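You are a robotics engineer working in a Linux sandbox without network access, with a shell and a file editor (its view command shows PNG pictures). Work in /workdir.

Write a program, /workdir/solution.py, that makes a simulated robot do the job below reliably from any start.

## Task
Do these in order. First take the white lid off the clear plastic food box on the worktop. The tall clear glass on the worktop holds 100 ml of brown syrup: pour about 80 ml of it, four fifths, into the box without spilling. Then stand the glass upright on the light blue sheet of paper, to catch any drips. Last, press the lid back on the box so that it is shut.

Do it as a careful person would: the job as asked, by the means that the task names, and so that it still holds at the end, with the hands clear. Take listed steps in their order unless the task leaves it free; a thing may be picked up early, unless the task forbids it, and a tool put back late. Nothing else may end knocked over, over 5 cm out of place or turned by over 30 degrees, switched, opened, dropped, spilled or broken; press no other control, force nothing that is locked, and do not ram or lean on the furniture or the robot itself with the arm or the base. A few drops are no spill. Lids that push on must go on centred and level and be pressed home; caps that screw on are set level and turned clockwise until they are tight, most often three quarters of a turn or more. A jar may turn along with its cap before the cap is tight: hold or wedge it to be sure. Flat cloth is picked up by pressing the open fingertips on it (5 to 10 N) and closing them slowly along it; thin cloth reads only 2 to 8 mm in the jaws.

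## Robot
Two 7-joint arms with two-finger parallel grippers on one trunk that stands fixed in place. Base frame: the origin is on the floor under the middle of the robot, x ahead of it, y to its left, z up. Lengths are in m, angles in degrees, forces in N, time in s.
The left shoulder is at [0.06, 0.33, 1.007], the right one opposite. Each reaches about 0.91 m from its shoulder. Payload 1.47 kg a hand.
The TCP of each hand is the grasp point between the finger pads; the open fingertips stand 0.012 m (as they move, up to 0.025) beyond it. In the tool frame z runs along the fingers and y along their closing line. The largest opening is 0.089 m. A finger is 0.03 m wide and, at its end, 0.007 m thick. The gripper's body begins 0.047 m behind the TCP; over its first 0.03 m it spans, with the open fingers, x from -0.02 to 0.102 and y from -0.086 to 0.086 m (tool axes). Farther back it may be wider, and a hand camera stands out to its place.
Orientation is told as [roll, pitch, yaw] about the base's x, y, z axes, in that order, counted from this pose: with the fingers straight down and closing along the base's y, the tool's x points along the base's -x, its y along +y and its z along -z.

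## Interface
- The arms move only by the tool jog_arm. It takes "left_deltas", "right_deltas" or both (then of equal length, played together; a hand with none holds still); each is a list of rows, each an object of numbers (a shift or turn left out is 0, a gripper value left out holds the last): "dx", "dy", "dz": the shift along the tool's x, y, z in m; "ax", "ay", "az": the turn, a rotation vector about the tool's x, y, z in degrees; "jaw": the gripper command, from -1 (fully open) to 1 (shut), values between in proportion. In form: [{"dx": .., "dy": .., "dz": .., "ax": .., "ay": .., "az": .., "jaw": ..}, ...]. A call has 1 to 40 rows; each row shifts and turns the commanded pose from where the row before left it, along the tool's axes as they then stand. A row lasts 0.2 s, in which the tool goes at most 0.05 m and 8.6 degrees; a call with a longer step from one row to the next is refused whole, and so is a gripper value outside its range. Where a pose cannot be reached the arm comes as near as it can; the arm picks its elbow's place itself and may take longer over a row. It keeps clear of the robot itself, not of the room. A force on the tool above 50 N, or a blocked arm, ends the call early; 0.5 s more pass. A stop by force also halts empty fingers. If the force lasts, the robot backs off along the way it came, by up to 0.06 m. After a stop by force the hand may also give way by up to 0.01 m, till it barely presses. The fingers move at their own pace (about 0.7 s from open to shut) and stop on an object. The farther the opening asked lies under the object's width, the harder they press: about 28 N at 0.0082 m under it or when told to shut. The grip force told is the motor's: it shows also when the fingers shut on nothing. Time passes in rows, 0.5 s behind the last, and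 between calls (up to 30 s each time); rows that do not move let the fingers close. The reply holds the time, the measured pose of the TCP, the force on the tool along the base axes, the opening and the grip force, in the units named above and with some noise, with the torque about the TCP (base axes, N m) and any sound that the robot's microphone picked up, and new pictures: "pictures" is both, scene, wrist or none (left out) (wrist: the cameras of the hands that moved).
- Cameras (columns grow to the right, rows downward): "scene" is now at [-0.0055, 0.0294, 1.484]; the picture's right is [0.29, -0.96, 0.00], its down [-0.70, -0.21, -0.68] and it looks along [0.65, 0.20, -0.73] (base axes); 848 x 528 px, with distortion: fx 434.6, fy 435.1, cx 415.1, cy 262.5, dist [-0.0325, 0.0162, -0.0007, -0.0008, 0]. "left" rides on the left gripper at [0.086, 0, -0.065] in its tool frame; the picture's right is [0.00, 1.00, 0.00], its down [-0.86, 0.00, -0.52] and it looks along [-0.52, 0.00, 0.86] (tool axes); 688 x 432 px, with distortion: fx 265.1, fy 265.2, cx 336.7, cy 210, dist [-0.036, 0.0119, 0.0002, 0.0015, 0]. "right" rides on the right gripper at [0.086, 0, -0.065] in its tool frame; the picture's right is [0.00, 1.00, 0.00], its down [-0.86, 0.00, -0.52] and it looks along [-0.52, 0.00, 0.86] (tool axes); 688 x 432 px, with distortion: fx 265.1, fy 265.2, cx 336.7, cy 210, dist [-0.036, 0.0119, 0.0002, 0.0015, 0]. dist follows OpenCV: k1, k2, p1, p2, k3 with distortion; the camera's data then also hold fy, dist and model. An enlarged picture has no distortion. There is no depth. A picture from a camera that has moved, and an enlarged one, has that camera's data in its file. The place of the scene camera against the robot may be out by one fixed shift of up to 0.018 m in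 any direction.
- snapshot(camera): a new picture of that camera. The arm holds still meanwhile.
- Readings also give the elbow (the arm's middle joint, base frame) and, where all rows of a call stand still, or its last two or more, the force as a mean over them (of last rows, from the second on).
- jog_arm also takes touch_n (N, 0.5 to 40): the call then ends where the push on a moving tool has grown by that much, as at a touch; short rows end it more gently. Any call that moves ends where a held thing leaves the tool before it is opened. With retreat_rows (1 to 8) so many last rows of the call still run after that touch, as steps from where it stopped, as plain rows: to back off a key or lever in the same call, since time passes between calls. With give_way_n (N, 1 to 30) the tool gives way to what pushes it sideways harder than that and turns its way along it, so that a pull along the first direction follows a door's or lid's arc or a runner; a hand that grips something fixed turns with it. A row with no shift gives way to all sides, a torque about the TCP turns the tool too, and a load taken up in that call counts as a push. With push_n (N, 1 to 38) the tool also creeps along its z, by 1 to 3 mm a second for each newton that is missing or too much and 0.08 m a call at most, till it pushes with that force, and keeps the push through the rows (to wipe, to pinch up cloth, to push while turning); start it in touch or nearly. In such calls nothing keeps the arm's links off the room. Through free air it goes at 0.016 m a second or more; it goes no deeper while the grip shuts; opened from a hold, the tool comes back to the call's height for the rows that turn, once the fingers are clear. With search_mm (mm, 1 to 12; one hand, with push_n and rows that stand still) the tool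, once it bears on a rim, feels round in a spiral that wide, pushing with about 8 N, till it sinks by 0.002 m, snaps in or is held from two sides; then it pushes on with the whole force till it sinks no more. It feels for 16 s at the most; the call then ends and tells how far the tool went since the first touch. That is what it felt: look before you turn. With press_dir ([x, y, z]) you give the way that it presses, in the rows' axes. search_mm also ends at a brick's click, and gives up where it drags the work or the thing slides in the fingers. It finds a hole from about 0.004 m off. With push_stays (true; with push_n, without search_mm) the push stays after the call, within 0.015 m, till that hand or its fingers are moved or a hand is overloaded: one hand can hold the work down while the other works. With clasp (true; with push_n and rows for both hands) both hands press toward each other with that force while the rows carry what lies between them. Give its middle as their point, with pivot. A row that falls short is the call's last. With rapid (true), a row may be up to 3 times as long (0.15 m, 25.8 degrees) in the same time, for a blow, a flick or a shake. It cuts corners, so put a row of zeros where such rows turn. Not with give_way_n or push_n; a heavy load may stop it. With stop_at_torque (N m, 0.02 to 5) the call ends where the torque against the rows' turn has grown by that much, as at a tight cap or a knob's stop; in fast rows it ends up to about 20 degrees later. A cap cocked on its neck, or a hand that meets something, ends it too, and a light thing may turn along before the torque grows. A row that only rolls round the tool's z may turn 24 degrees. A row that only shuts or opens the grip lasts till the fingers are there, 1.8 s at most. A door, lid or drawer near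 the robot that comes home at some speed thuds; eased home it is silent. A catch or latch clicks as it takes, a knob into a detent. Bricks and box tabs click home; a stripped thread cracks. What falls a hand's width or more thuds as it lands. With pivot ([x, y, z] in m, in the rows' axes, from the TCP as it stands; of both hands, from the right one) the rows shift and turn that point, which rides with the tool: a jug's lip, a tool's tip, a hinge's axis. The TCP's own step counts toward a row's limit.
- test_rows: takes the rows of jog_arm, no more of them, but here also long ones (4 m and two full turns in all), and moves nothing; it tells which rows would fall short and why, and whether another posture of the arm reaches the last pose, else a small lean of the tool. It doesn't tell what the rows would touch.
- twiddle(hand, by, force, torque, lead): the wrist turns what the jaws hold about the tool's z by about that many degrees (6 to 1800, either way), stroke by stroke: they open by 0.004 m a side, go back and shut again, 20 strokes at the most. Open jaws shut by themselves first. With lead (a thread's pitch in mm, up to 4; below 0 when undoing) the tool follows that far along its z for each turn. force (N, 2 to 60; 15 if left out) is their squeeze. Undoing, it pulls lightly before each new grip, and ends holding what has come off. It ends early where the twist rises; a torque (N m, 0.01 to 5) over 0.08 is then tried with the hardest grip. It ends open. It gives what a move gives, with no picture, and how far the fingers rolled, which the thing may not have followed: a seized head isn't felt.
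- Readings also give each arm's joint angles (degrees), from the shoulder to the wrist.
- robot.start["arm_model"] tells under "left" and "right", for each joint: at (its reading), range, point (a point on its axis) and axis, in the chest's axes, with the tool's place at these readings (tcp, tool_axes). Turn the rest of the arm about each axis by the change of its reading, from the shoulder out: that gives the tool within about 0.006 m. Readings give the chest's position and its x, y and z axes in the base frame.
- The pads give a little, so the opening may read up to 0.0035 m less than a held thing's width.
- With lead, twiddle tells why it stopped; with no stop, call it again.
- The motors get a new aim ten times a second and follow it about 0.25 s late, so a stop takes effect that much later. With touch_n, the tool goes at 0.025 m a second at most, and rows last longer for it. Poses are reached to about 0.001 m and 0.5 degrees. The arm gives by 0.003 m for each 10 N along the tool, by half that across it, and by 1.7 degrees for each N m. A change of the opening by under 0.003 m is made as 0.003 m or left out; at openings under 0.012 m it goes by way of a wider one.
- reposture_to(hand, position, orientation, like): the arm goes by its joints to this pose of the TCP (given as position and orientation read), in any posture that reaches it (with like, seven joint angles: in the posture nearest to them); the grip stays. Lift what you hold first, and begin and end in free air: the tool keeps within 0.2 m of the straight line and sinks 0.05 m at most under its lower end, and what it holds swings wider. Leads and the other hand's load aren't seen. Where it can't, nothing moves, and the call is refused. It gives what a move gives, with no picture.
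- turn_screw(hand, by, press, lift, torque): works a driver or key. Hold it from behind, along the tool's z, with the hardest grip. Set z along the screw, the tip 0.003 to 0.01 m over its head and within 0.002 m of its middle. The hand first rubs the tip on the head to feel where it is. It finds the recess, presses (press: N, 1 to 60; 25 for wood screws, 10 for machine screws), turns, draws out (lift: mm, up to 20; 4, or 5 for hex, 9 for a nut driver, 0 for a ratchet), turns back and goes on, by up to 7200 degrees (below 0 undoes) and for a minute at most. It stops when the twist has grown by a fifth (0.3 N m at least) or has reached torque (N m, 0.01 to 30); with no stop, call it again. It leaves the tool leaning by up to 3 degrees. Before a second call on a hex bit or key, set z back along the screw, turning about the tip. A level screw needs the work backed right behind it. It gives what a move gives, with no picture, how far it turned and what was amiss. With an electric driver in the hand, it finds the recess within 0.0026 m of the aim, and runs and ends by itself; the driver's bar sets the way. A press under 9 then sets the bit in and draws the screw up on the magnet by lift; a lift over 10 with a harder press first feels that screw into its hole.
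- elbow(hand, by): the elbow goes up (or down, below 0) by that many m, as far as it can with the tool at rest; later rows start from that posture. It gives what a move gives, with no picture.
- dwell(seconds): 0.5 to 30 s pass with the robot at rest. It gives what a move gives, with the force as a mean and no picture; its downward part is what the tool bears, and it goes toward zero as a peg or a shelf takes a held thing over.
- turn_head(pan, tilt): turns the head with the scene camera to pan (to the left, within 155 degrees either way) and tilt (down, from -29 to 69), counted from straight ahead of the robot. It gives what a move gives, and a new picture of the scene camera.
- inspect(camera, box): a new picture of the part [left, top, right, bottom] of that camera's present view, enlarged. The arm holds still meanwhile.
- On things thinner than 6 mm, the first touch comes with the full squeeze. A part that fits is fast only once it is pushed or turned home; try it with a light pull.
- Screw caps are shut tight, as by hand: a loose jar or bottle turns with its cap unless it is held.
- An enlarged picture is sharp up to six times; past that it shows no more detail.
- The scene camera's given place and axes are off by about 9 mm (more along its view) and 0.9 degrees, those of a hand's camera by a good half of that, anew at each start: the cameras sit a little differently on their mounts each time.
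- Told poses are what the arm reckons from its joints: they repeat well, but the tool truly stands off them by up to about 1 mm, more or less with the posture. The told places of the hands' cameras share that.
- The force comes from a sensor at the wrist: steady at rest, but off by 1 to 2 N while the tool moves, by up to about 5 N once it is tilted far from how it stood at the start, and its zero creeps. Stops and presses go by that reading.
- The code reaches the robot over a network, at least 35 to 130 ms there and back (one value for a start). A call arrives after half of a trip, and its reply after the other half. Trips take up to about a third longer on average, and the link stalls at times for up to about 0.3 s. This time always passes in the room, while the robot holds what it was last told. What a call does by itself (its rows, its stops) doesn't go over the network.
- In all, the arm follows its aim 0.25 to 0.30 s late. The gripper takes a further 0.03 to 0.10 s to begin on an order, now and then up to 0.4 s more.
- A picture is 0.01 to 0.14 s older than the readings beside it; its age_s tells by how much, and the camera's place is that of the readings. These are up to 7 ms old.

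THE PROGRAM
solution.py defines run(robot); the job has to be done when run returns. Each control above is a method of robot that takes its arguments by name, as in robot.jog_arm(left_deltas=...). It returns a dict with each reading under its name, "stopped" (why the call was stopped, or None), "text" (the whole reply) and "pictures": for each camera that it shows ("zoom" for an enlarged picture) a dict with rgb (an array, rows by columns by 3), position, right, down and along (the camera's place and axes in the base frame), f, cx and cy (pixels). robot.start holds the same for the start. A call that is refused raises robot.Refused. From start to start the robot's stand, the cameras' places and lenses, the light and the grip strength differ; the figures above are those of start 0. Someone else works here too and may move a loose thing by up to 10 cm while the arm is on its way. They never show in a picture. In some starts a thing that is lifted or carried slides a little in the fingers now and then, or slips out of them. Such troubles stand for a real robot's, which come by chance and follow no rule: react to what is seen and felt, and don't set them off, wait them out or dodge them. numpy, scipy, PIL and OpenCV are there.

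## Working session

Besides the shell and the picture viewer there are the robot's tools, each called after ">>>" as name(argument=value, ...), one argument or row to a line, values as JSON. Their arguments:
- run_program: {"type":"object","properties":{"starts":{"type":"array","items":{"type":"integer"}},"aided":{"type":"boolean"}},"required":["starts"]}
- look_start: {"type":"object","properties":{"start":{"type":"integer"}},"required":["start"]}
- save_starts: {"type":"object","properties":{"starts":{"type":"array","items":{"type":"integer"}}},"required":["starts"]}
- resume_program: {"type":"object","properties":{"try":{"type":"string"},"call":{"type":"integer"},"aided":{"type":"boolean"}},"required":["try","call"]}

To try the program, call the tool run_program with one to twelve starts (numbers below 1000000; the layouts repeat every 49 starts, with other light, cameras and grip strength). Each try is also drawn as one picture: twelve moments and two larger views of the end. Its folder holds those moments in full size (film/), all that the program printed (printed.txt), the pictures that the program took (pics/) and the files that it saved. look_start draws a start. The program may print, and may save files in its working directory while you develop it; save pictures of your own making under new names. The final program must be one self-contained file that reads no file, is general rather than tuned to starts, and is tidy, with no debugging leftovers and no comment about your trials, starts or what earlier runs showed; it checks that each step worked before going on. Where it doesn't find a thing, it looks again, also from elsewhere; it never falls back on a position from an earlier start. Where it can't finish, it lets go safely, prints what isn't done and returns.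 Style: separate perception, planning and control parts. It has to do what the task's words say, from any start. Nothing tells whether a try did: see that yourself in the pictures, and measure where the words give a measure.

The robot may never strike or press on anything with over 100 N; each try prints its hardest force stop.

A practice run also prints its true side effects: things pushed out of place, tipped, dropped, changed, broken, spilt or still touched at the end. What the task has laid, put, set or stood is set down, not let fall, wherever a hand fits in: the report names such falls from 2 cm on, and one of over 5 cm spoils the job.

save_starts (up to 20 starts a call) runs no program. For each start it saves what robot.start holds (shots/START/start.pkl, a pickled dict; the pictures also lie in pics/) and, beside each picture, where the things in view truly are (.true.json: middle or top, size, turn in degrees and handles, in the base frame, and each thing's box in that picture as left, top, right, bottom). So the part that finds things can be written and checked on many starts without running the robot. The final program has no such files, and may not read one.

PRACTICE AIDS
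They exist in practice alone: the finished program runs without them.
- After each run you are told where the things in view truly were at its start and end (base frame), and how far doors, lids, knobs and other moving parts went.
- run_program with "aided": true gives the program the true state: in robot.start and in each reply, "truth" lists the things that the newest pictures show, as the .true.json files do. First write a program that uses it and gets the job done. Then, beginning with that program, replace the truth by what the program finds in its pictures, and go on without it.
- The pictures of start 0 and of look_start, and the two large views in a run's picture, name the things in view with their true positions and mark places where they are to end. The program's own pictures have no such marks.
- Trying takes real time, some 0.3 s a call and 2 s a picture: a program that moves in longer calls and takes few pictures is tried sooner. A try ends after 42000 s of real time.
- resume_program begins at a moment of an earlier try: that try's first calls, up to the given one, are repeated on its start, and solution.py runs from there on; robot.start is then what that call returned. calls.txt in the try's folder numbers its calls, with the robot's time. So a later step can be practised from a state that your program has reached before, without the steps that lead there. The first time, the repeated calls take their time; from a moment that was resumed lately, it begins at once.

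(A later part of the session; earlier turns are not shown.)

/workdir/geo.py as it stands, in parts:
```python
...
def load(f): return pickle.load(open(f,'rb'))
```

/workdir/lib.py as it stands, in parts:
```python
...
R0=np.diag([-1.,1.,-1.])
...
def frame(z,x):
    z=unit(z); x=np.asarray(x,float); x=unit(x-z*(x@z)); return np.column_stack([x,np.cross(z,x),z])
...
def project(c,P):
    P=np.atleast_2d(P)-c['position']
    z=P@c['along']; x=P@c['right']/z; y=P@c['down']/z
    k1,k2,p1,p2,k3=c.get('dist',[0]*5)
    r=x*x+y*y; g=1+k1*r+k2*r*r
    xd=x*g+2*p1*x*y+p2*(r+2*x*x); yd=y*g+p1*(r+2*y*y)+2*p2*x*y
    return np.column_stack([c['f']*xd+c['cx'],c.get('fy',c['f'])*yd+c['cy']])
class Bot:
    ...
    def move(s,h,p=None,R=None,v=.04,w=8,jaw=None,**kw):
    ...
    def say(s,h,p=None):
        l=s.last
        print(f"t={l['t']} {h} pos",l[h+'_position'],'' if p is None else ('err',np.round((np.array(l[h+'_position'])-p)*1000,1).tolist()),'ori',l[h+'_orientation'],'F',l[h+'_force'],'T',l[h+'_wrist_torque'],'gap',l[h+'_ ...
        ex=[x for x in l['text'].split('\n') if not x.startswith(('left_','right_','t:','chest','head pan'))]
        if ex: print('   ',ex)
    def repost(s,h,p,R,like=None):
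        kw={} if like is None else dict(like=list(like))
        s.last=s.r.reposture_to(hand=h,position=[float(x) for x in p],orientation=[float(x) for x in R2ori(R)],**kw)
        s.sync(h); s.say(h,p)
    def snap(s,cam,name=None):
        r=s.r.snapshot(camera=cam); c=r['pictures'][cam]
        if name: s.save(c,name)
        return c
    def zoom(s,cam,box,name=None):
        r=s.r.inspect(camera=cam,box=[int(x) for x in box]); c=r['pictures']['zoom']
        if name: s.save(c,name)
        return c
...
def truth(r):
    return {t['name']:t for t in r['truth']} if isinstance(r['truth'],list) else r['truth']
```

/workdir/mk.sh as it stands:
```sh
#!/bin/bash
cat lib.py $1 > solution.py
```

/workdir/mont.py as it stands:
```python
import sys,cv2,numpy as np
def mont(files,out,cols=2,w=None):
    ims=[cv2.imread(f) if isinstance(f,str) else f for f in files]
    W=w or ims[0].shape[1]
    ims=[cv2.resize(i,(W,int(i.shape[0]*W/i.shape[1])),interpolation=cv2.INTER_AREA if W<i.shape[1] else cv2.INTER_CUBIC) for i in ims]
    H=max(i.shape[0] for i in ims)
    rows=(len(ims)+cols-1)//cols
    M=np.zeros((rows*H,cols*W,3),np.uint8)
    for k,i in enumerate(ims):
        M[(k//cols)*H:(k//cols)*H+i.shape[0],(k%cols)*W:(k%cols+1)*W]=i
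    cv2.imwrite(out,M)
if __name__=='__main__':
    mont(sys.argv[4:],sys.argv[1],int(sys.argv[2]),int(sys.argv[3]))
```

View /workdir/runs/005_start0/film.png

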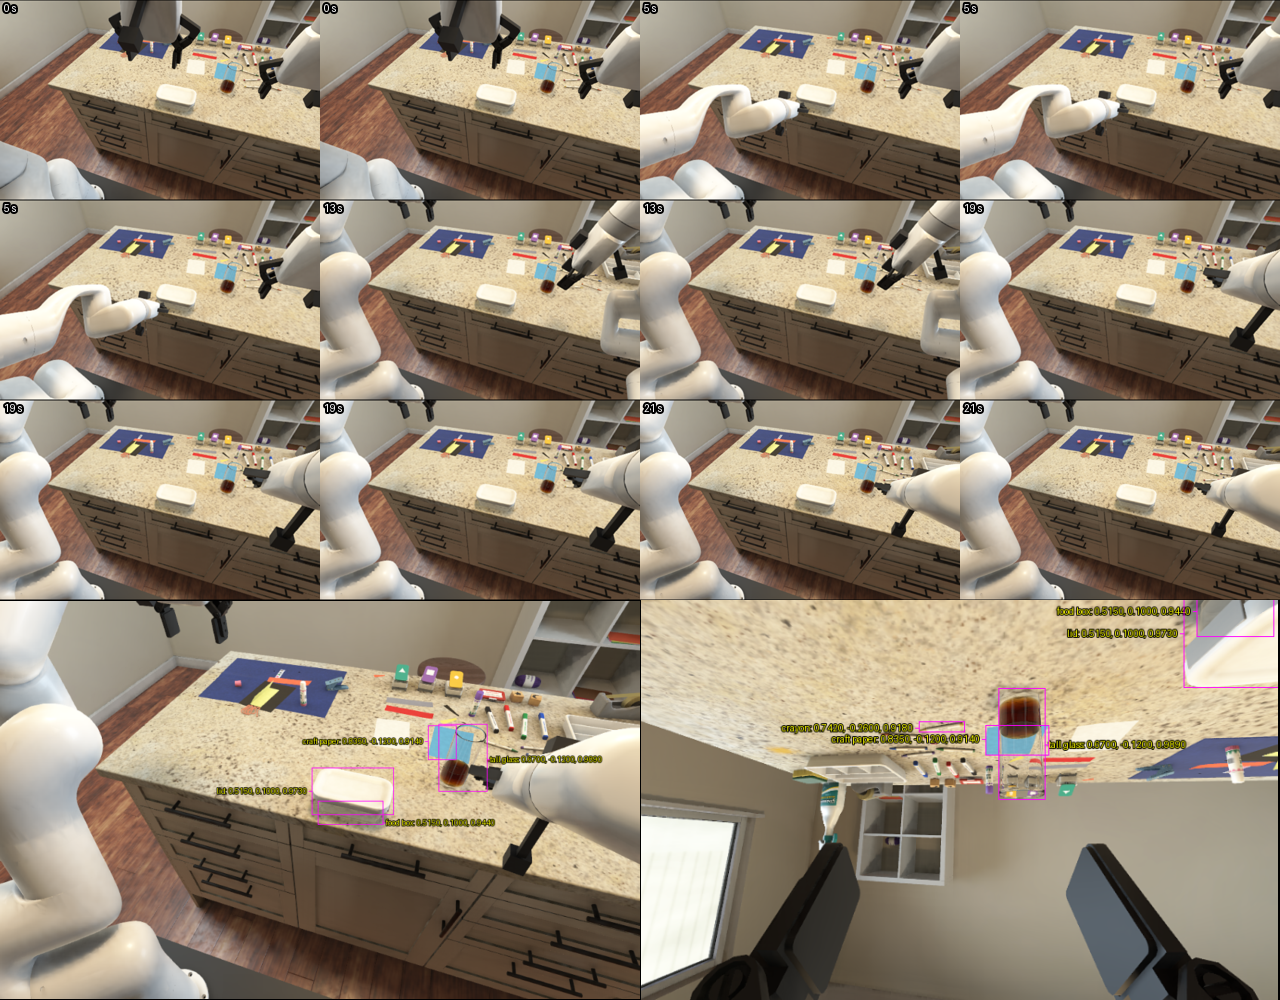

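```bash
cd /workdir; cat > kin.py <<'E'
from lib import *
class Kin:
    def __init__(s,start,h):
        m=start['arm_model'][h]
        C=np.array(start['chest axes']).T; o=np.array(start['chest position'])
        s.at=np.array(m['at']); s.lo,s.hi=np.array(m['range']).T
        s.pt=np.array(m['point'])@C.T+o; a=np.array(m['axis'])@C.T; s.ax=a/np.linalg.norm(a,axis=1)[:,None]
        s.tcp=C@np.array(m['tcp'])+o; s.R=Rot.from_matrix(C@np.array(m['tool_axes']).T).as_matrix()
    def fk(s,q):
        Rs=Rot.from_rotvec(s.ax*np.radians(q-s.at)[:,None]).as_matrix()
        R=np.eye(3);t=np.zeros(3);P=[];A=[]
        for i in range(7):
            P.append(R@s.pt[i]+t);A.append(R@s.ax[i])
            t=t+R@(s.pt[i]-Rs[i]@s.pt[i]);R=R@Rs[i]
        return R@s.tcp+t,R@s.R,np.array(P),np.array(A)
    def ik(s,p,R,q,it=80,pref=None):
        q=np.array(q,float)
        for _ in range(it):
            pp,RR,P,A=s.fk(q)
            e=np.r_[p-pp,.3*Rot.from_matrix(R@RR.T).as_rotvec()]
            if np.linalg.norm(e)<1e-4: return q
            J=np.vstack([np.cross(A,pp-P).T,.3*A.T])
            d=J.T@np.linalg.solve(J@J.T+1e-4*np.eye(6),e)
            d*=min(1,.3/np.abs(d).max())
            q=np.clip(q+np.degrees(d),s.lo+1,s.hi-1)
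        return None
E
python3 - <<'E'
from kin import *
np.set_printoptions(precision=3,suppress=True,linewidth=150)
st=pickle.load(open('shots/4/start.pkl','rb'))
rng=np.random.default_rng(0)
def sols(h,p,R):
    k=Kin(st,h);out=[]
    for i in range(60):
        q=k.ik(np.array(p),R,rng.uniform(k.lo,k.hi)*.7)
        if q is not None:
            _,_,P,A=k.fk(q); out.append((P[3,2],q,P))
    out.sort(key=lambda x:-x[0])
    for z,q,P in out[:30:3]: print(q.round(),'elbow',P[3],'wrist',P[5],'fl',P[6])
k=Kin(st,'left'); print(k.fk(np.array([45.2, -47.8, 12.2, 152.9, -29.2, 53.4, -111.3]))[0])
a=np.radians(20)
print('right box'); sols('right',[.465,.045,.935],frame([0,np.cos(a),-np.sin(a)],[0,0,1]))
a=np.radians(5)
for sx in(1,-1):
  print('left lid',sx); sols('left',[.465,.2,.973],frame([0,-np.cos(a),-np.sin(a)],[sx,0,0]))
print('right glass'); sols('right',[.62,-.12,.99],frame([1,.3,-.1],[0,0,1]))
E
```

```text
[0.315 0.101 1.053]
right box
[  39.   12.  -15.  129.   97.   62. -137.] elbow [ 0.154 -0.272  1.284] wrist [ 0.413 -0.168  1.071] fl [ 0.465 -0.096  0.986]
[  62.   14.  -39.  129.  100.   67. -136.] elbow [ 0.142 -0.248  1.281] wrist [ 0.412 -0.168  1.071] fl [ 0.465 -0.096  0.986]
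[ -46.   44.   82.  130.   67.   22. -130.] elbow [ 0.243 -0.443  1.213] wrist [ 0.407 -0.17   1.065] fl [ 0.465 -0.096  0.986]
[ 33.  39. -21. 111. -81. -75.  35.] elbow [ 0.256 -0.224  1.204] wrist [ 0.509 -0.208  0.961] fl [ 0.465 -0.096  0.986]
[ -20.   47.   43.  110. -110.  -42.   40.] elbow [ 0.297 -0.379  1.18 ] wrist [ 0.514 -0.207  0.965] fl [ 0.465 -0.096  0.986]
[ -23.   49.   47.  109. -115.  -39.   43.] elbow [ 0.3   -0.392  1.172] wrist [ 0.517 -0.206  0.967] fl [ 0.465 -0.096  0.986]
[ 57.  52. -51. 109. -66. -94.  43.] elbow [ 0.232 -0.143  1.162] wrist [ 0.516 -0.206  0.967] fl [ 0.465 -0.096  0.986]
[ 145.  -69. -104.  102. -173.  -27.   92.] elbow [ 0.318 -0.447  1.098] wrist [ 0.541 -0.186  1.022] fl [ 0.465 -0.096  0.986]
[-35.  73.  81. 102. 174. -27. 104.] elbow [ 0.32  -0.451  1.086] wrist [ 0.539 -0.181  1.037] fl [ 0.465 -0.096  0.986]
[128. -87. -98. 132. -56.  15. -39.] elbow [ 0.283 -0.528  1.015] wrist [ 0.417 -0.207  0.964] fl [ 0.465 -0.096  0.986]
left lid 1
[ -0.  12. -18. 131.  75.  99. -55.] elbow [0.17  0.346 1.283] wrist [0.422 0.44  1.057] fl [0.465 0.349 0.986]
[-58.  15.  43. 132.  68.  87. -52.] elbow [0.151 0.407 1.28 ] wrist [0.418 0.441 1.054] fl [0.465 0.349 0.986]
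[ 37.  21. -58. 131.  82. 111. -58.] elbow [0.191 0.287 1.271] wrist [0.424 0.44  1.058] fl [0.465 0.349 0.986]
[  98.  -28. -110.  133.   59.   75.  -47.] elbow [0.132 0.475 1.257] wrist [0.413 0.441 1.05 ] fl [0.465 0.349 0.986]
[-87.  38.  77. 134.  52.  67. -42.] elbow [0.12  0.516 1.231] wrist [0.409 0.441 1.045] fl [0.465 0.349 0.986]
[ -13.   40.   -3.  113. -105.  -94.  116.] elbow [0.284 0.384 1.196] wrist [0.498 0.452 0.926] fl [0.465 0.349 0.986]
[ 89. -49. -98. 136.  43.  59. -36.] elbow [0.11  0.555 1.195] wrist [0.403 0.442 1.039] fl [0.465 0.349 0.986]
[-92.  53.  84. 136.  38.  56. -32.] elbow [0.106 0.57  1.177] wrist [0.401 0.442 1.035] fl [0.465 0.349 0.986]
[ 125.  -56. -130.  108. -134.  -66.  135.] elbow [0.242 0.522 1.145] wrist [0.519 0.451 0.941] fl [0.465 0.349 0.986]
[ 86. -73. -93. 138.  15.  48. -15.] elbow [0.093 0.615 1.088] wrist [0.392 0.444 1.014] fl [0.465 0.349 0.986]
left lid -1
[-18.  11.   1. 132.  73.  96. 125.] elbow [0.165 0.363 1.284] wrist [0.421 0.44  1.056] fl [0.465 0.349 0.986]
[ 28.  17. -48. 131.  79. 107. 123.] elbow [0.183 0.309 1.277] wrist [0.424 0.44  1.058] fl [0.465 0.349 0.986]
[-131.  -33.  107.  131.   88.  123.  121.] elbow [0.211 0.234 1.245] wrist [0.425 0.44  1.059] fl [0.465 0.349 0.986]
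[ -13.   40.   -3.  113. -105.  -94.  -64.] elbow [0.284 0.384 1.196] wrist [0.498 0.452 0.926] fl [0.465 0.349 0.986]
[ -42.   46.   32.  110. -120.  -76.  -55.] elbow [0.258 0.472 1.178] wrist [0.508 0.451 0.933] fl [0.465 0.349 0.986]
[-93.  60.  85. 137.  31.  53. 153.] elbow [0.101 0.588 1.149] wrist [0.397 0.443 1.029] fl [0.465 0.349 0.986]
[ 113.  -77. -104.  104. -165.  -55.  -17.] elbow [0.222 0.574 1.06 ] wrist [0.538 0.448 0.972] fl [0.465 0.349 0.986]
[  85.  -94.  -93.  138.  -12.   47. -174.] elbow [0.087 0.626 0.987] wrist [0.389 0.447 0.987] fl [0.465 0.349 0.986]
[ 116. -115.  -67.  107.  139.  -64.   34.] elbow [0.224 0.555 0.902] wrist [0.528 0.442 1.037] fl [0.465 0.349 0.986]
[-124. -115.   92.  134. -124.  163. -142.] elbow [0.253 0.141 0.881] wrist [0.405 0.45  0.948] fl [0.465 0.349 0.986]
right glass
[ -20.    6.   43.  134. -172.   44.  170.] elbow [ 0.138 -0.321  1.294] wrist [ 0.395 -0.201  1.088] fl [ 0.477 -0.163  1.004]
[ 13.  27.  12. 137.   8. -69.  -8.] elbow [ 0.232 -0.278  1.245] wrist [ 0.375 -0.183  0.939] fl [ 0.477 -0.163  1.004]
[ 70.  40. -54. 138.   3. -66.  31.] elbow [ 0.174 -0.147  1.212] wrist [ 0.39  -0.23   0.948] fl [ 0.477 -0.163  1.004]
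[-101.  -53.  111.  138.   -1.  -66.   48.] elbow [ 0.154 -0.099  1.169] wrist [ 0.396 -0.246  0.963] fl [ 0.477 -0.163  1.004]
[-36.  68.  79. 135.   9. -77. -68.] elbow [ 0.314 -0.45   1.107] wrist [ 0.362 -0.124  0.985] fl [ 0.477 -0.163  1.004]
[108.  88. -90. 134. 173.  43. -87.] elbow [ 0.021 -0.035  1.018] wrist [ 0.362 -0.118  1.009] fl [ 0.477 -0.163  1.004]
[ -97. -110.   77.  137.  -10.  -71.  116.] elbow [ 0.146 -0.059  0.92 ] wrist [ 0.407 -0.255  1.047] fl [ 0.477 -0.163  1.004]
```

```bash
cd /workdir; cat >> lib.py <<'E'
def tipext(g): return .012+np.sqrt(.055**2-(.035465-(.0888-g)/2)**2)-.04204
def jawfor(g): return float(np.clip(1-2*g/.0888,-1,1))
def zoomat(b,cam,P,w,name):
    c=b.snap(cam)
    u,v=project(c,P)[0]
    H,W=c['rgb'].shape[:2]
    h=w*H/W
    u=np.clip(u,w/2,W-w/2); v=np.clip(v,h/2,H-h/2)
    return b.zoom(cam,[u-w/2,v-h/2,u+w/2,v+h/2],name)
def tr(b,tag=''):
    r=b.r.snapshot(camera='scene')
    for t in r.get('truth',[]):
        if t['name'] in('lid','food box','tall glass'): print('   TRUE',tag,t)
    return {t['name']:t for t in r.get('truth',[])}
def grip(b,h,g):
    b.last=b.r.jog_arm(**{h+'_deltas':[{'jaw':jawfor(g)}]}); b.say(h)
E
cat > e3.py <<'E'
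def run(robot):
    b=Bot(robot)
    T=truth(robot.start)
    L=np.array(T['lid']['centre']); G=np.array(T['tall glass']['centre'])
    robot.turn_head(pan=10,tilt=48)
    b.move('left',L+[0,0,.05],R0,jaw=1)
    for d in [(0,0),(0,.05),(0,.062),(0,.075),(0,.085)]:
        b.move('left',L+[d[0],d[1],.042],R0)
        b.move('left',L+[d[0],d[1],.02],R0,v=.002,touch_n=2)
        print('TOP',d,b.p['left'][2]-.025,b.last['left_force'])
        b.move('left',L+[d[0],d[1],.042],R0)
    tr(b)
    b.move('left',L+[0,.2,.05],R0)
    b.move('left',L+[0,.2,-.028],R0)
    b.move('left',L+[0,.2,-.05],R0,v=.002,touch_n=2)
    print('TABLE',b.p['left'][2]-.025)
    b.move('left',L+[0,.2,.15],R0)
    a=np.radians(20)
    R=frame([0,np.cos(a),-np.sin(a)],[0,0,1])
    b.repost('right',L+[0,-.16,.1],R,like=[39,12,-15,129,97,62,-137])
    b.move('right',[L[0],L[1]-.13,.938],R)
    b.snap('right','r0')
    b.move('right',[L[0],L[1]-.06,.938],R,v=.004,touch_n=3)
    tr(b)
    b.snap('right','r1'); zoomat(b,'scene',L,200,'s1')
    grip(b,'right',0)
    tr(b)
    b.snap('right','r2'); zoomat(b,'scene',L,200,'s2')
    a=np.radians(15)
    R=frame([0,-np.cos(a),-np.sin(a)],[-1,0,0])
    b.repost('left',L+[0,.2,.1],R,like=[-18,11,1,132,73,96,125])
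    grip(b,'left',.04)
    b.move('left',L+[0,.14,.03],R)
    b.snap('left','l0')
    b.move('left',L+[0,.14,0],R,v=.003,touch_n=3)
    b.snap('left','l1'); zoomat(b,'scene',L+[0,.1,0],200,'s3')
E
./mk.sh e3.py
```

```text
(no output)
```

>>> run_program(
  starts=[4],
  aided=true,
)

```text
start 4: the program ran to its end; ended at 52 s after 43 calls; force stops 0; side effects: food box is still touched; picture: runs/006_start4/film.png
truly, at the start (base frame, m): food box middle [0.465, 0.1, 0.944], turned -90.0 degrees; tall glass middle [0.62, -0.12, 0.989], turned -90.0 degrees; craft paper middle [0.785, -0.12, 0.914], its own corners [[0.713, -0.058, 0.914], [0.705, -0.172, 0.916], [0.857, -0.182, 0.914], [0.864, -0.069, 0.914]], 100% lying open; lid middle [0.465, 0.1, 0.973], turned -90.0 degrees
truly, at the end (base frame, m): food box middle [0.465, 0.1, 0.944], turned -90.0 degrees; tall glass middle [0.62, -0.12, 0.989], turned -90.0 degrees; craft paper middle [0.785, -0.12, 0.914], its own corners [[0.713, -0.058, 0.914], [0.705, -0.172, 0.916], [0.857, -0.182, 0.914], [0.864, -0.069, 0.914]], 100% lying open; lid middle [0.465, 0.1, 0.973], turned -90.0 degrees; middle cupboard drawer middle [0.693, 0.0, 0.79], slid to 0.0 (shut 0.0, open 0.575); note paper middle [0.785, 0.05, 0.914], its own corners [[0.711, 0.094, 0.914], [0.72, -0.006, 0.916], [0.859, 0.006, 0.914], [0.85, 0.106, 0.914]], 100% lying open; top left drawer unit drawer middle [0.693, 0.5, 0.789], slid to 0.0 (shut 0.0, open 0.575); yarn tassel middle [0.773, 0.476, 0.917]; yarn tassel middle [0.772, 0.495, 0.917]; glue stick middle [0.855, 0.347, 0.957], turned -142.0 degrees; crayon middle [0.75, -0.255, 0.918], turned -69.0 degrees; glue stick knob middle [0.854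, 0.347, 0.92], turned to 720.0 degrees (shut 0.0, open 1800.0); yarn tassel middle [0.774, 0.506, 0.916]; yarn tassel middle [0.774, 0.518, 0.916]; crayon middle [0.808, -0.25, 0.918], turned -104.0 degrees
truly, parts that move: middle cupboard drawer slides from 0 (shut) to 575 (open) mm: 0 at the start, 0 to 0 on the way, 0 at the end; glue slides from 0 (shut) to 20 (open) mm: 8 at the start, 8 to 8 on the way, 8 at the end; glue stick knob turns from 0 (shut) to 1800 (open) degrees: 720 at the start, 720 to 720 on the way, 720 at the end; top left drawer unit drawer slides from 0 (shut) to 575 (open) mm: 0 at the start, 0 to 0 on the way, 0 at the end; second left drawer unit drawer slides from 0 (shut) to 575 (open) mm: 0 at the start, 0 to 0 on the way, 0 at the end
e on the tool changed by as much as was asked; the commanded pose now lies on the row's line, as far along as the tool got
    ["right joints allow a turn about the tool's z of: [310.0, -30.0]", "stopped in row 18 (right hand): the force on the tool changed by as much as was asked; the commanded pose now lies on the row's line, as far along as the tool got"]
   TRUE  {'name': 'food box', 'centre': [0.466, 0.1, 0.944], 'size': [0.162, 0.09, 0.061], 'yaw': -90.0, 'tilt': 0, 'foot_top_z': [0.914, 0.975]}
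   TRUE  {'name': 'tall glass', 'centre': [0.62, -0.12, 0.989], 'size': [0.064, 0.062, 0.15], 'yaw': -90.0, 'tilt': 0, 'foot_top_z': [0.914, 1.064]}
   TRUE  {'name': 'lid', 'centre': [0.466, 0.1, 0.973], 'size': [0.17, 0.098, 0.017], 'yaw': -90.0, 'tilt': 0, 'foot_top_z': [0.965, 0.982]}
t=39.5 right pos [0.4649, 0.037, 0.9372]  ori [0.1, 69.6, -90.0] F [-0.6, 1.3, 1.2] T [-0.31, -0.04, -0.08] gap 0.078 27.7 J [25.7, 10.3, -2.0, 129.4, 94.4, 59.5, -136.5] stop None
    ["right joints allow a turn about the tool's z of: [310.0, -30.0]"]
   TRUE  {'name': 'food box', 'centre': [0.465, 0.1, 0.944], 'size': [0.162, 0.09, 0.061], 'yaw': -90.0, 'tilt': 0, 'foot_top_z': [0.914, 0.975]}
   TRUE  {'name': 'tall glass', 'centre': [0.62, -0.12, 0.989], 'size': [0.064, 0.062, 0.15], 'yaw': -90.0, 'tilt': 0, 'foot_top_z': [0.914, 1.064]}
   TRUE  {'name': 'lid', 'centre': [0.465, 0.1, 0.973], 'size': [0.17, 0.098, 0.017], 'yaw': -90.0, 'tilt': 0, 'foot_top_z': [0.965, 0.982]}
t=46.6 left pos [0.4652, 0.3002, 1.0733] ('err', [0.2, 0.2, 0.3]) ori [-74.9, -0.1, 0.1] F [0.0, -0.1, -0.5] T [-0.06, -0.01, -0.02] gap 0.0 22.4 J [-19.6, 2.6, -10.1, 119.0, 61.0, 105.9, 140.2] stop None
t=47.8 left pos [0.4652, 0.3001, 1.0733]  ori [-74.9, -0.1, 0.0] F [-0.2, -0.1, -0.2] T [-0.02, -0.01, 0.02] gap 0.0399 0.0 J [-19.5, 2.6, -10.1, 119.0, 61.0, 105.9, 140.2] stop None
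    ["left joints allow a turn about the tool's z of: [310.0, -30.0]"]
t=49.0 left pos [0.4646, 0.2401, 1.0029] ('err', [-0.4, 0.1, -0.1]) ori [-75.2, 0.0, -0.2] F [0.0, -0.1, -0.2] T [-0.02, 0.0, -0.02] gap 0.0399 0.1 J [-15.0, 4.3, -6.0, 128.5, 65.0, 95.0, 133.2] stop None
    ["left joints allow a turn about the tool's z of: [300.0, -40.0]"]
t=51.6 left pos [0.4645, 0.2392, 0.9725] ('err', [-0.5, -0.8, -0.5]) ori [-75.1, 0.0, -0.2] F [-0.1, 0.3, -0.3] T [-0.05, -0.01, -0.01] gap 0.0399 0.0 J [-14.8, 7.6, -5.8, 129.4, 65.3, 93.1, 129.4] stop None
    ["left joints allow a turn about the tool's z of: [300.0, -40.0]"]
```

```bash
cd /workdir/runs/006_start4; grep -v "joints allow" printed.txt | cut -c1-230 | head -50; python3 ../../mont.py /tmp/m.png 2 848 r0.png r2.png s1.png s2.png l1.png s3.png
```

```text
t=3.6 left pos [0.4658, 0.1006, 1.0227] ('err', [0.8, 0.6, -0.3]) ori [0.1, 0.1, 0.0] F [0.1, -0.4, 0.6] T [0.05, 0.01, 0.0] gap 0.0 22.9 J [41.0, -2.3, -11.3, 110.2, -0.5, 72.1, -150.1] stop None
t=4.4 left pos [0.4652, 0.1007, 1.0152] ('err', [0.2, 0.7, 0.2]) ori [0.0, 0.0, 0.0] F [0.2, 0.0, 0.2] T [-0.01, 0.03, 0.0] gap 0.0 23.2 J [40.9, -2.3, -11.2, 111.5, -0.5, 70.8, -150.1] stop None
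t=6.7 left pos [0.4655, 0.1003, 1.0024] ('err', [0.5, 0.3, 9.4]) ori [0.0, 0.0, 0.0] F [0.1, -0.3, 0.7] T [0.03, -0.01, 0.0] gap 0.0 21.9 J [40.8, -1.9, -11.1, 113.2, -0.5, 68.6, -150.1] stop stopped in row 8 (left hand): the forc
TOP (0, 0) 0.9773999999999999 [0.1, -0.3, 0.7]
t=7.5 left pos [0.4647, 0.0999, 1.0146] ('err', [-0.3, -0.1, -0.4]) ori [0.1, 0.0, 0.0] F [0.1, 0.3, -0.1] T [-0.03, 0.02, 0.0] gap 0.0 23.4 J [40.7, -2.3, -10.9, 111.7, -0.5, 70.7, -150.0] stop None
t=9.2 left pos [0.4647, 0.1496, 1.0149] ('err', [-0.3, -0.4, -0.1]) ori [0.0, 0.0, 0.0] F [0.1, -0.1, 0.2] T [0.01, 0.01, 0.0] gap 0.0 22.3 J [38.0, -6.8, -13.2, 116.3, -1.7, 70.3, -154.6] stop None
t=11.4 left pos [0.4651, 0.1489, 1.0025] ('err', [0.1, -1.1, 9.5]) ori [0.0, 0.0, 0.0] F [0.4, -0.2, 0.8] T [0.01, 0.03, -0.01] gap 0.0 22.1 J [37.9, -6.3, -13.2, 117.9, -1.6, 68.3, -154.6] stop stopped in row 8 (left hand): the f
TOP (0, 0.05) 0.9774999999999999 [0.4, -0.2, 0.8]
t=12.2 left pos [0.4649, 0.1505, 1.0146] ('err', [-0.1, 0.5, -0.4]) ori [0.0, -0.1, 0.0] F [0.3, -0.1, 0.2] T [0.02, 0.04, 0.0] gap 0.0 22.3 J [37.7, -6.8, -13.1, 116.4, -1.7, 70.3, -154.8] stop None
t=13.8 left pos [0.4649, 0.1631, 1.0148] ('err', [-0.1, 1.1, -0.2]) ori [0.0, 0.0, 0.0] F [0.1, -0.3, 0.0] T [0.04, 0.02, -0.01] gap 0.0 23.1 J [37.1, -7.8, -13.8, 117.4, -2.0, 70.3, -155.9] stop None
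t=16.0 left pos [0.4648, 0.163, 1.0024] ('err', [-0.2, 1.0, 9.4]) ori [0.0, 0.0, 0.0] F [0.3, -0.2, 0.8] T [0.02, 0.01, 0.0] gap 0.0 22.0 J [37.0, -7.5, -13.8, 119.1, -2.0, 68.2, -156.0] stop stopped in row 8 (left hand): the forc
TOP (0, 0.062) 0.9773999999999999 [0.3, -0.2, 0.8]
t=16.8 left pos [0.4645, 0.1625, 1.015] ('err', [-0.5, 0.5, 0.0]) ori [0.0, -0.1, -0.1] F [-0.1, 0.1, 0.0] T [-0.01, -0.02, 0.0] gap 0.0 22.9 J [37.0, -7.9, -13.6, 117.4, -2.0, 70.2, -155.9] stop None
t=17.6 left pos [0.4643, 0.1751, 1.0145] ('err', [-0.7, 0.1, -0.5]) ori [0.0, 0.0, -0.1] F [0.3, -0.1, 0.1] T [0.02, 0.04, 0.0] gap 0.0 22.7 J [36.2, -8.8, -14.3, 118.3, -2.3, 70.2, -157.2] stop None
t=19.5 left pos [0.4653, 0.1751, 1.006] ('err', [0.3, 0.1, 13.0]) ori [0.1, 0.0, 0.0] F [0.0, 0.0, 0.8] T [0.03, 0.02, 0.0] gap 0.0 22.3 J [36.1, -8.4, -14.3, 119.3, -2.3, 68.9, -157.3] stop stopped in row 7 (left hand): the force
TOP (0, 0.075) 0.981 [0.0, 0.0, 0.8]
t=20.3 left pos [0.4647, 0.1753, 1.015] ('err', [-0.3, 0.3, 0.0]) ori [0.0, 0.0, 0.0] F [0.2, 0.3, 0.0] T [-0.04, 0.03, 0.0] gap 0.0 22.0 J [36.1, -8.8, -14.2, 118.2, -2.3, 70.3, -157.2] stop None
t=21.1 left pos [0.4649, 0.1844, 1.0154] ('err', [-0.1, -0.6, 0.4]) ori [0.0, -0.1, 0.0] F [0.0, 0.2, 0.1] T [-0.03, 0.0, -0.01] gap 0.0 22.3 J [35.6, -9.4, -14.7, 118.8, -2.5, 70.3, -158.1] stop None
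t=22.9 left pos [0.4647, 0.1852, 1.006] ('err', [-0.3, 0.2, 13.0]) ori [0.0, 0.0, 0.0] F [0.3, 0.4, 0.6] T [-0.01, 0.02, -0.01] gap 0.0 23.1 J [35.5, -9.2, -14.8, 120.1, -2.6, 68.8, -158.2] stop stopped in row 6 (left hand): the f
TOP (0, 0.085) 0.981 [0.3, 0.4, 0.6]
t=23.7 left pos [0.4655, 0.1844, 1.0148] ('err', [0.5, -0.6, -0.2]) ori [0.0, -0.1, -0.1] F [0.1, 0.3, -0.1] T [-0.04, 0.01, -0.01] gap 0.0 21.9 J [35.5, -9.4, -14.7, 118.8, -2.5, 70.2, -158.2] stop None
   TRUE  {'name': 'food box', 'centre': [0.466, 0.1, 0.944], 'size': [0.162, 0.09, 0.061], 'yaw': -90.0, 'tilt': 0, 'foot_top_z': [0.914, 0.975]}
   TRUE  {'name': 'tall glass', 'centre': [0.62, -0.12, 0.989], 'size': [0.064, 0.062, 0.15], 'yaw': -90.0, 'tilt': 0, 'foot_top_z': [0.914, 1.064]}
   TRUE  {'name': 'lid', 'centre': [0.466, 0.1, 0.973], 'size': [0.17, 0.098, 0.017], 'yaw': -90.0, 'tilt': 0, 'foot_top_z': [0.965, 0.982]}
t=25.0 left pos [0.4647, 0.2996, 1.0233] ('err', [-0.3, -0.4, 0.3]) ori [-0.1, -0.1, -0.1] F [0.1, 0.2, -0.1] T [-0.03, 0.0, -0.01] gap 0.0 22.4 J [29.1, -15.2, -22.2, 122.2, -5.9, 71.9, -170.7] stop None
t=26.0 left pos [0.4655, 0.3, 0.9451] ('err', [0.5, -0.0, 0.1]) ori [0.0, 0.0, 0.0] F [-0.2, -0.1, 0.3] T [0.02, -0.03, 0.0] gap 0.0 23.0 J [28.7, -11.5, -23.4, 131.9, -5.3, 58.8, -171.5] stop None
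t=27.6 left pos [0.4656, 0.2999, 0.9382] ('err', [0.6, -0.1, 15.2]) ori [0.0, 0.0, 0.0] F [0.2, -0.2, 0.7] T [0.04, 0.04, 0.0] gap 0.0 23.2 J [28.7, -11.0, -23.4, 132.7, -5.2, 57.6, -171.6] stop stopped in row 6 (left hand): the f
TABLE 0.9132
t=29.2 left pos [0.4645, 0.2994, 1.1237] ('err', [-0.5, -0.6, 0.7]) ori [0.0, -0.1, -0.1] F [0.1, 0.3, 0.3] T [-0.04, 0.01, -0.02] gap 0.0 22.4 J [29.0, -14.2, -20.8, 105.0, -5.1, 88.3, -171.1] stop None
t=31.8 right pos [0.4654, -0.0605, 1.0729] ('err', [0.4, -0.5, -0.1]) ori [-0.1, 70.2, -90.1] F [-0.6, 1.3, 1.4] T [-0.28, -0.05, -0.08] gap 0.0887 0.0 J [18.9, -8.4, -9.9, 130.0, 76.0, 71.5, -117.9] stop None
t=33.1 right pos [0.4647, -0.0302, 0.9378] ('err', [-0.3, -0.2, -0.2]) ori [0.2, 70.0, -89.8] F [-0.3, 1.6, 2.4] T [-0.38, -0.02, -0.03] gap 0.0887 0.1 J [20.8, 7.0, -7.1, 133.8, 87.8, 66.7, -137.9] stop None
t=37.6 right pos [0.4649, 0.0376, 0.9374] ('err', [-0.1, -2.4, -0.6]) ori [0.2, 69.8, -89.8] F [-0.7, 2.0, 2.5] T [-0.35, -0.03, -0.12] gap 0.0887 0.1 J [25.7, 10.4, -2.0, 129.3, 94.5, 59.8, -136.7] stop stopped in row 18 (right h
   TRUE  {'name': 'food box', 'centre': [0.466, 0.1, 0.944], 'size': [0.162, 0.09, 0.061], 'yaw': -90.0, 'tilt': 0, 'foot_top_z': [0.914, 0.975]}
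   TRUE  {'name': 'tall glass', 'centre': [0.62, -0.12, 0.989], 'size': [0.064, 0.062, 0.15], 'yaw': -90.0, 'tilt': 0, 'foot_top_z': [0.914, 1.064]}
   TRUE  {'name': 'lid', 'centre': [0.466, 0.1, 0.973], 'size': [0.17, 0.098, 0.017], 'yaw': -90.0, 'tilt': 0, 'foot_top_z': [0.965, 0.982]}
t=39.5 right pos [0.4649, 0.037, 0.9372]  ori [0.1, 69.6, -90.0] F [-0.6, 1.3, 1.2] T [-0.31, -0.04, -0.08] gap 0.078 27.7 J [25.7, 10.3, -2.0, 129.4, 94.4, 59.5, -136.5] stop None
   TRUE  {'name': 'food box', 'centre': [0.465, 0.1, 0.944], 'size': [0.162, 0.09, 0.061], 'yaw': -90.0, 'tilt': 0, 'foot_top_z': [0.914, 0.975]}
   TRUE  {'name': 'tall glass', 'centre': [0.62, -0.12, 0.989], 'size': [0.064, 0.062, 0.15], 'yaw': -90.0, 'tilt': 0, 'foot_top_z': [0.914, 1.064]}
   TRUE  {'name': 'lid', 'centre': [0.465, 0.1, 0.973], 'size': [0.17, 0.098, 0.017], 'yaw': -90.0, 'tilt': 0, 'foot_top_z': [0.965, 0.982]}
t=46.6 left pos [0.4652, 0.3002, 1.0733] ('err', [0.2, 0.2, 0.3]) ori [-74.9, -0.1, 0.1] F [0.0, -0.1, -0.5] T [-0.06, -0.01, -0.02] gap 0.0 22.4 J [-19.6, 2.6, -10.1, 119.0, 61.0, 105.9, 140.2] stop None
t=47.8 left pos [0.4652, 0.3001, 1.0733]  ori [-74.9, -0.1, 0.0] F [-0.2, -0.1, -0.2] T [-0.02, -0.01, 0.02] gap 0.0399 0.0 J [-19.5, 2.6, -10.1, 119.0, 61.0, 105.9, 140.2] stop None
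t=49.0 left pos [0.4646, 0.2401, 1.0029] ('err', [-0.4, 0.1, -0.1]) ori [-75.2, 0.0, -0.2] F [0.0, -0.1, -0.2] T [-0.02, 0.0, -0.02] gap 0.0399 0.1 J [-15.0, 4.3, -6.0, 128.5, 65.0, 95.0, 133.2] stop None
t=51.6 left pos [0.4645, 0.2392, 0.9725] ('err', [-0.5, -0.8, -0.5]) ori [-75.1, 0.0, -0.2] F [-0.1, 0.3, -0.3] T [-0.05, -0.01, -0.01] gap 0.0399 0.0 J [-14.8, 7.6, -5.8, 129.4, 65.3, 93.1, 129.4] stop None
```

View /tmp/m.png

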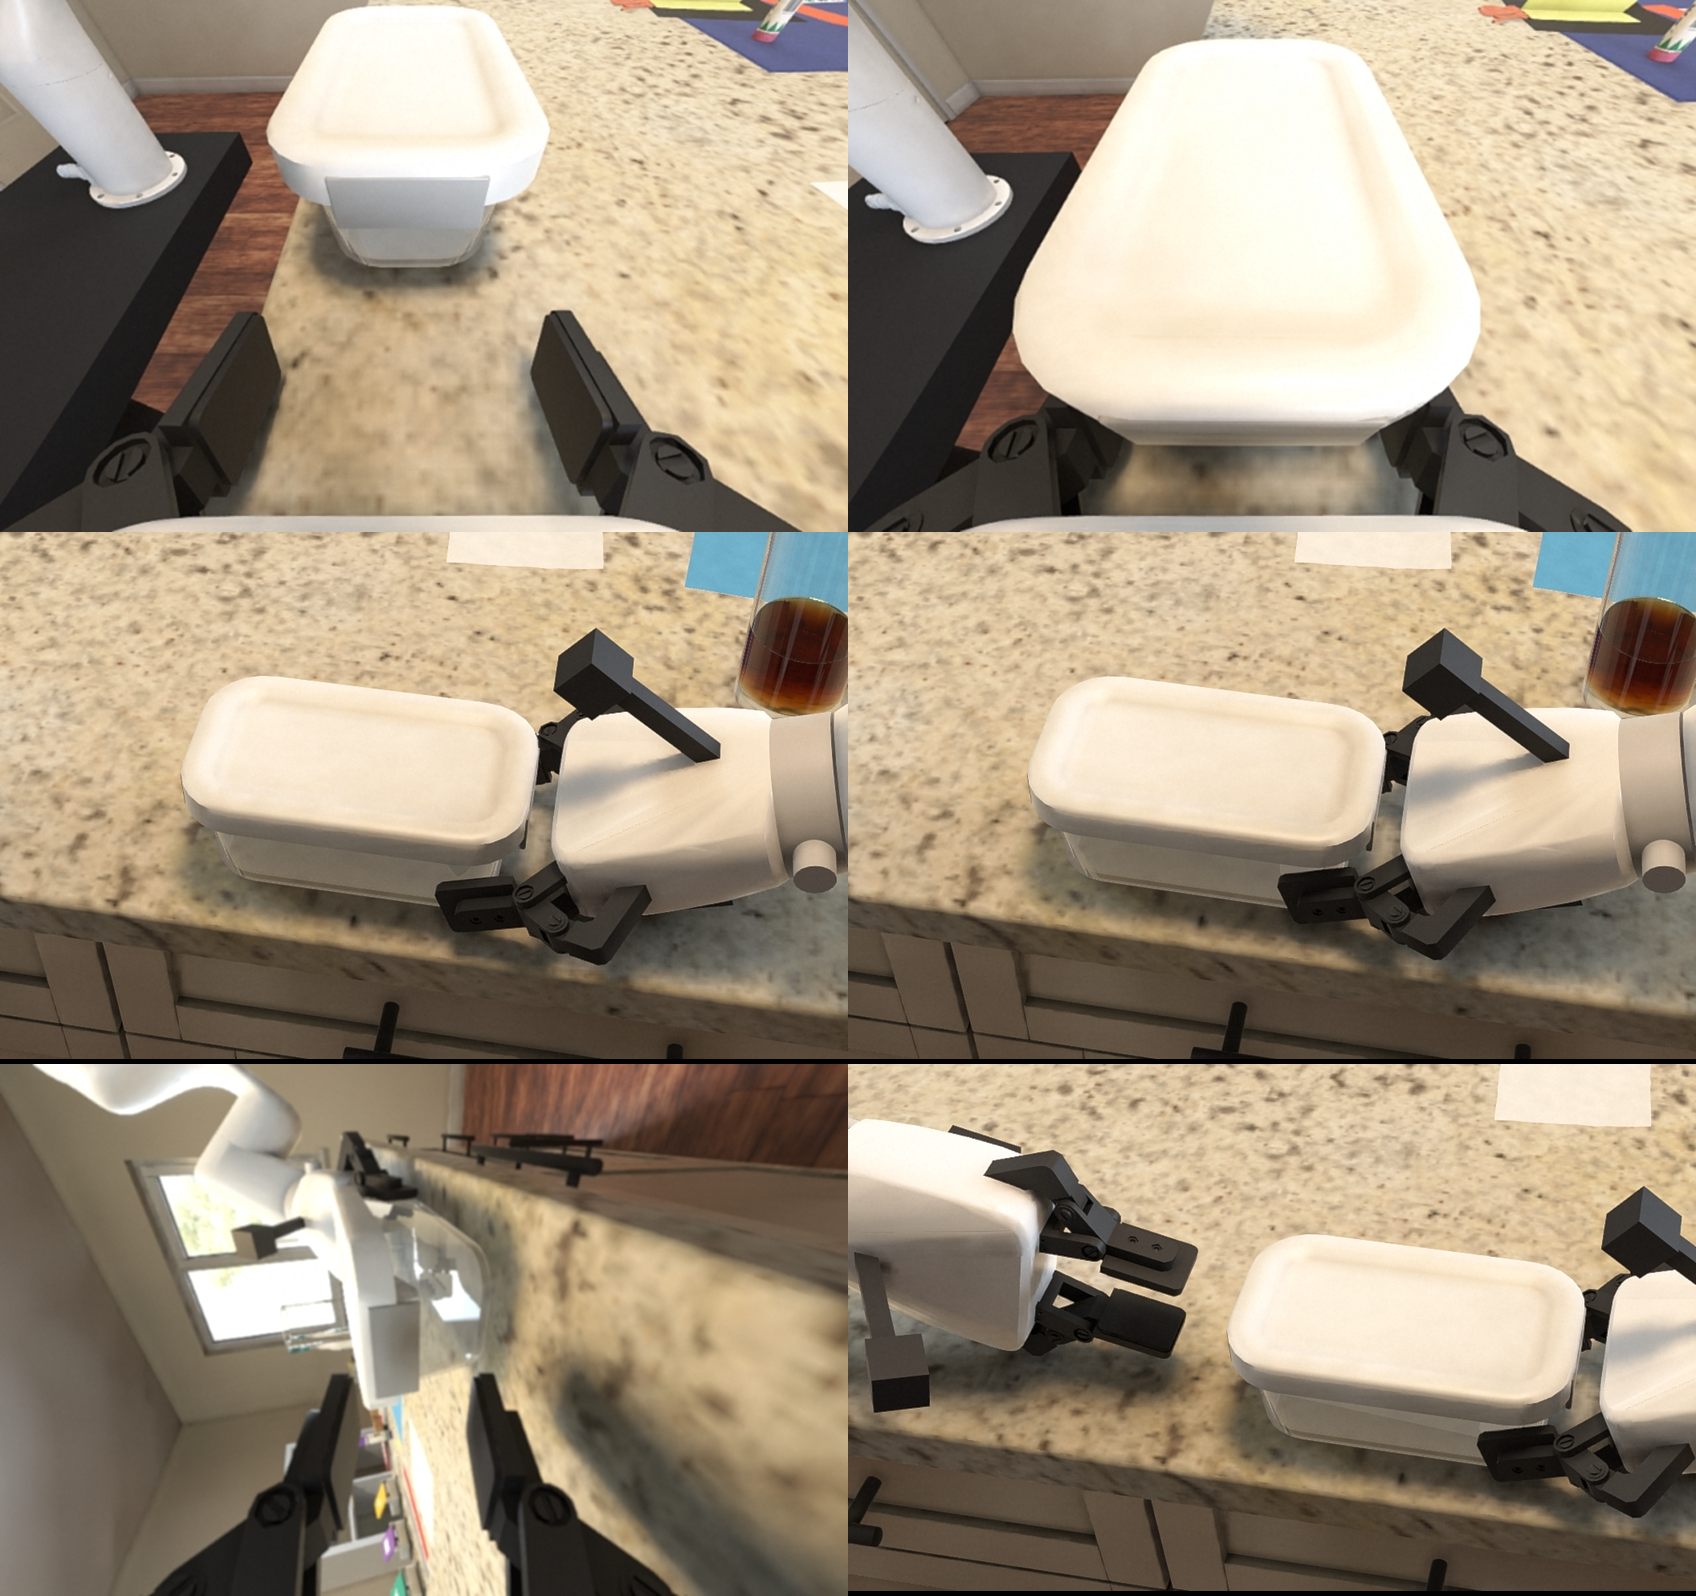

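```bash
cd /workdir; cat > e4.py <<'E'
def run(robot):
    b=Bot(robot)
    L=np.array([.465,.1,.973])
    b.move('left',L+[0,.085,0],v=.002,touch_n=4)
    tr(b)
    b.snap('left','l0')
    b.move('left',b.p['left']+[0,.001,0])
    b.move('left',b.p['left']+[0,0,.025],v=.002,touch_n=3)
    b.snap('left','l1')
    tr(b)
    for i in range(14):
        b.move('left',b.p['left']+[0,0,.0015],v=.002)
        print('RF',b.last['right_force'],b.last['right_wrist_torque'])
        tr(b)
        if i%4==3: b.snap('left',f'l2_{i}')
    zoomat(b,'scene',L+[0,.03,0],200,'s3')
E
./mk.sh e4.py; tail -3 runs/006_start4/calls.txt
```

```text
41 51.7 s snapshot
42 51.8 s snapshot
43 51.8 s inspect
```

>>> resume_program(
  try="006_start4",
  call=43,
  aided=true,
)

```text
start 4: the program ran to its end; ended at 75 s after 40 calls; force stops 0; side effects: food box was pushed out of place; food box is still touched; food box/cap is still touched; picture: runs/007_start4/film.png
truly, at the start (base frame, m): food box middle [0.465, 0.1, 0.944], turned -90.0 degrees; tall glass middle [0.62, -0.12, 0.989], turned -90.0 degrees; craft paper middle [0.785, -0.12, 0.914], its own corners [[0.713, -0.058, 0.914], [0.705, -0.172, 0.916], [0.857, -0.182, 0.914], [0.864, -0.069, 0.914]], 100% lying open; lid middle [0.465, 0.1, 0.973], turned -90.0 degrees
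truly, at the end (base frame, m): food box middle [0.466, 0.098, 0.962], turned -90.0 degrees; tall glass middle [0.62, -0.12, 0.989], turned -90.0 degrees; craft paper middle [0.785, -0.12, 0.914], its own corners [[0.713, -0.058, 0.914], [0.705, -0.172, 0.916], [0.857, -0.182, 0.914], [0.864, -0.069, 0.914]], 100% lying open; lid middle [0.466, 0.09, 0.99], turned -90.0 degrees; middle cupboard drawer middle [0.693, 0.0, 0.79], slid to 0.0 (shut 0.0, open 0.575); note paper middle [0.785, 0.05, 0.914], its own corners [[0.711, 0.094, 0.914], [0.72, -0.006, 0.916], [0.859, 0.006, 0.914], [0.85, 0.106, 0.914]], 100% lying open; crayon middle [0.75, -0.255, 0.918], turned -69.0 degrees; glue stick middle [0.855, 0.347, 0.957], turned -142.0 degrees; glue stick knob middle [0.854, 0.347, 0.92], turned to 720.0 degrees (shut 0.0, open 1800.0); yarn tassel middle [0.773, 0.476, 0.917]; yarn tassel middle [0.772, 0.495, 0.917]; crayon middle [0.808, -0.25, 0.918], turned -104.0 degrees; top left drawer unit drawer middle [0.693, 0.5, 0.789], slid to 0.0 (shut 0.0, open 0.575)
truly, parts that move: middle cupboard drawer slides from 0 (shut) to 575 (open) mm: 0 at the start, 0 to 0 on the way, 0 at the end; glue slides from 0 (shut) to 20 (open) mm: 8 at the start, 8 to 8 on the way, 8 at the end; glue stick knob turns from 0 (shut) to 1800 (open) degrees: 720 at the start, 720 to 720 on the way, 720 at the end; top left drawer unit drawer slides from 0 (shut) to 575 (open) mm: 0 at the start, 0 to 0 on the way, 0 at the end; second left drawer unit drawer slides from 0 (shut) to 575 (open) mm: 0 at the start, 0 to 0 on the way, 0 at the end
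size': [0.064, 0.062, 0.15], 'yaw': -90.0, 'tilt': 0, 'foot_top_z': [0.914, 1.064]}
   TRUE  {'name': 'lid', 'centre': [0.466, 0.091, 0.988], 'size': [0.17, 0.098, 0.017], 'yaw': -90.0, 'tilt': 13, 'foot_top_z': [0.961, 1.015]}
t=72.9 left pos [0.4647, 0.1912, 1.0152] ('err', [-0.4, -0.7, -0.3]) ori [-75.0, 0.0, -0.2] F [0.0, -1.1, -3.2] T [-0.06, -0.02, 0.03] gap 0.0405 0.6 J [-11.1, 0.2, -2.8, 131.5, 69.6, 90.2, 136.3] stop None
    ["left joints allow a turn about the tool's z of: [310.0, -30.0]"]
RF [-1.0, 0.5, 7.6] [-0.08, 0.02, 0.0]
   TRUE  {'name': 'food box', 'centre': [0.466, 0.098, 0.96], 'size': [0.162, 0.09, 0.061], 'yaw': -90.0, 'tilt': 14, 'foot_top_z': [0.912, 1.009]}
   TRUE  {'name': 'tall glass', 'centre': [0.62, -0.12, 0.989], 'size': [0.064, 0.062, 0.15], 'yaw': -90.0, 'tilt': 0, 'foot_top_z': [0.914, 1.064]}
   TRUE  {'name': 'lid', 'centre': [0.466, 0.091, 0.989], 'size': [0.17, 0.098, 0.017], 'yaw': -90.0, 'tilt': 14, 'foot_top_z': [0.96, 1.017]}
t=73.8 left pos [0.4643, 0.1918, 1.016] ('err', [-0.8, -0.1, -1.0]) ori [-75.0, 0.0, -0.2] F [0.1, -1.0, -2.9] T [-0.05, -0.02, 0.0] gap 0.0405 0.9 J [-11.1, 0.1, -2.8, 131.5, 69.5, 90.3, 136.4] stop None
    ["left joints allow a turn about the tool's z of: [310.0, -30.0]"]
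RF [-0.9, 0.6, 7.8] [-0.13, 0.02, 0.0]
   TRUE  {'name': 'food box', 'centre': [0.466, 0.098, 0.961], 'size': [0.162, 0.09, 0.061], 'yaw': -90.0, 'tilt': 14, 'foot_top_z': [0.912, 1.009]}
   TRUE  {'name': 'tall glass', 'centre': [0.62, -0.12, 0.989], 'size': [0.064, 0.062, 0.15], 'yaw': -90.0, 'tilt': 0, 'foot_top_z': [0.914, 1.064]}
   TRUE  {'name': 'lid', 'centre': [0.466, 0.091, 0.989], 'size': [0.17, 0.098, 0.017], 'yaw': -90.0, 'tilt': 14, 'foot_top_z': [0.96, 1.017]}
t=74.7 left pos [0.4643, 0.1913, 1.0182] ('err', [-0.8, -0.6, -0.3]) ori [-75.0, -0.1, -0.2] F [0.3, -0.8, -2.9] T [-0.01, -0.01, -0.01] gap 0.0405 1.4 J [-11.1, -0.1, -2.8, 131.4, 69.6, 90.3, 136.7] stop None
    ["left joints allow a turn about the tool's z of: [310.0, -30.0]"]
RF [-1.1, 0.4, 7.9] [-0.09, 0.01, 0.0]
   TRUE  {'name': 'food box', 'centre': [0.466, 0.098, 0.962], 'size': [0.162, 0.09, 0.061], 'yaw': -90.0, 'tilt': 15, 'foot_top_z': [0.912, 1.012]}
   TRUE  {'name': 'tall glass', 'centre': [0.62, -0.12, 0.989], 'size': [0.064, 0.062, 0.15], 'yaw': -90.0, 'tilt': 0, 'foot_top_z': [0.914, 1.064]}
   TRUE  {'name': 'lid', 'centre': [0.466, 0.09, 0.99], 'size': [0.17, 0.098, 0.017], 'yaw': -90.0, 'tilt': 15, 'foot_top_z': [0.96, 1.019]}
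```

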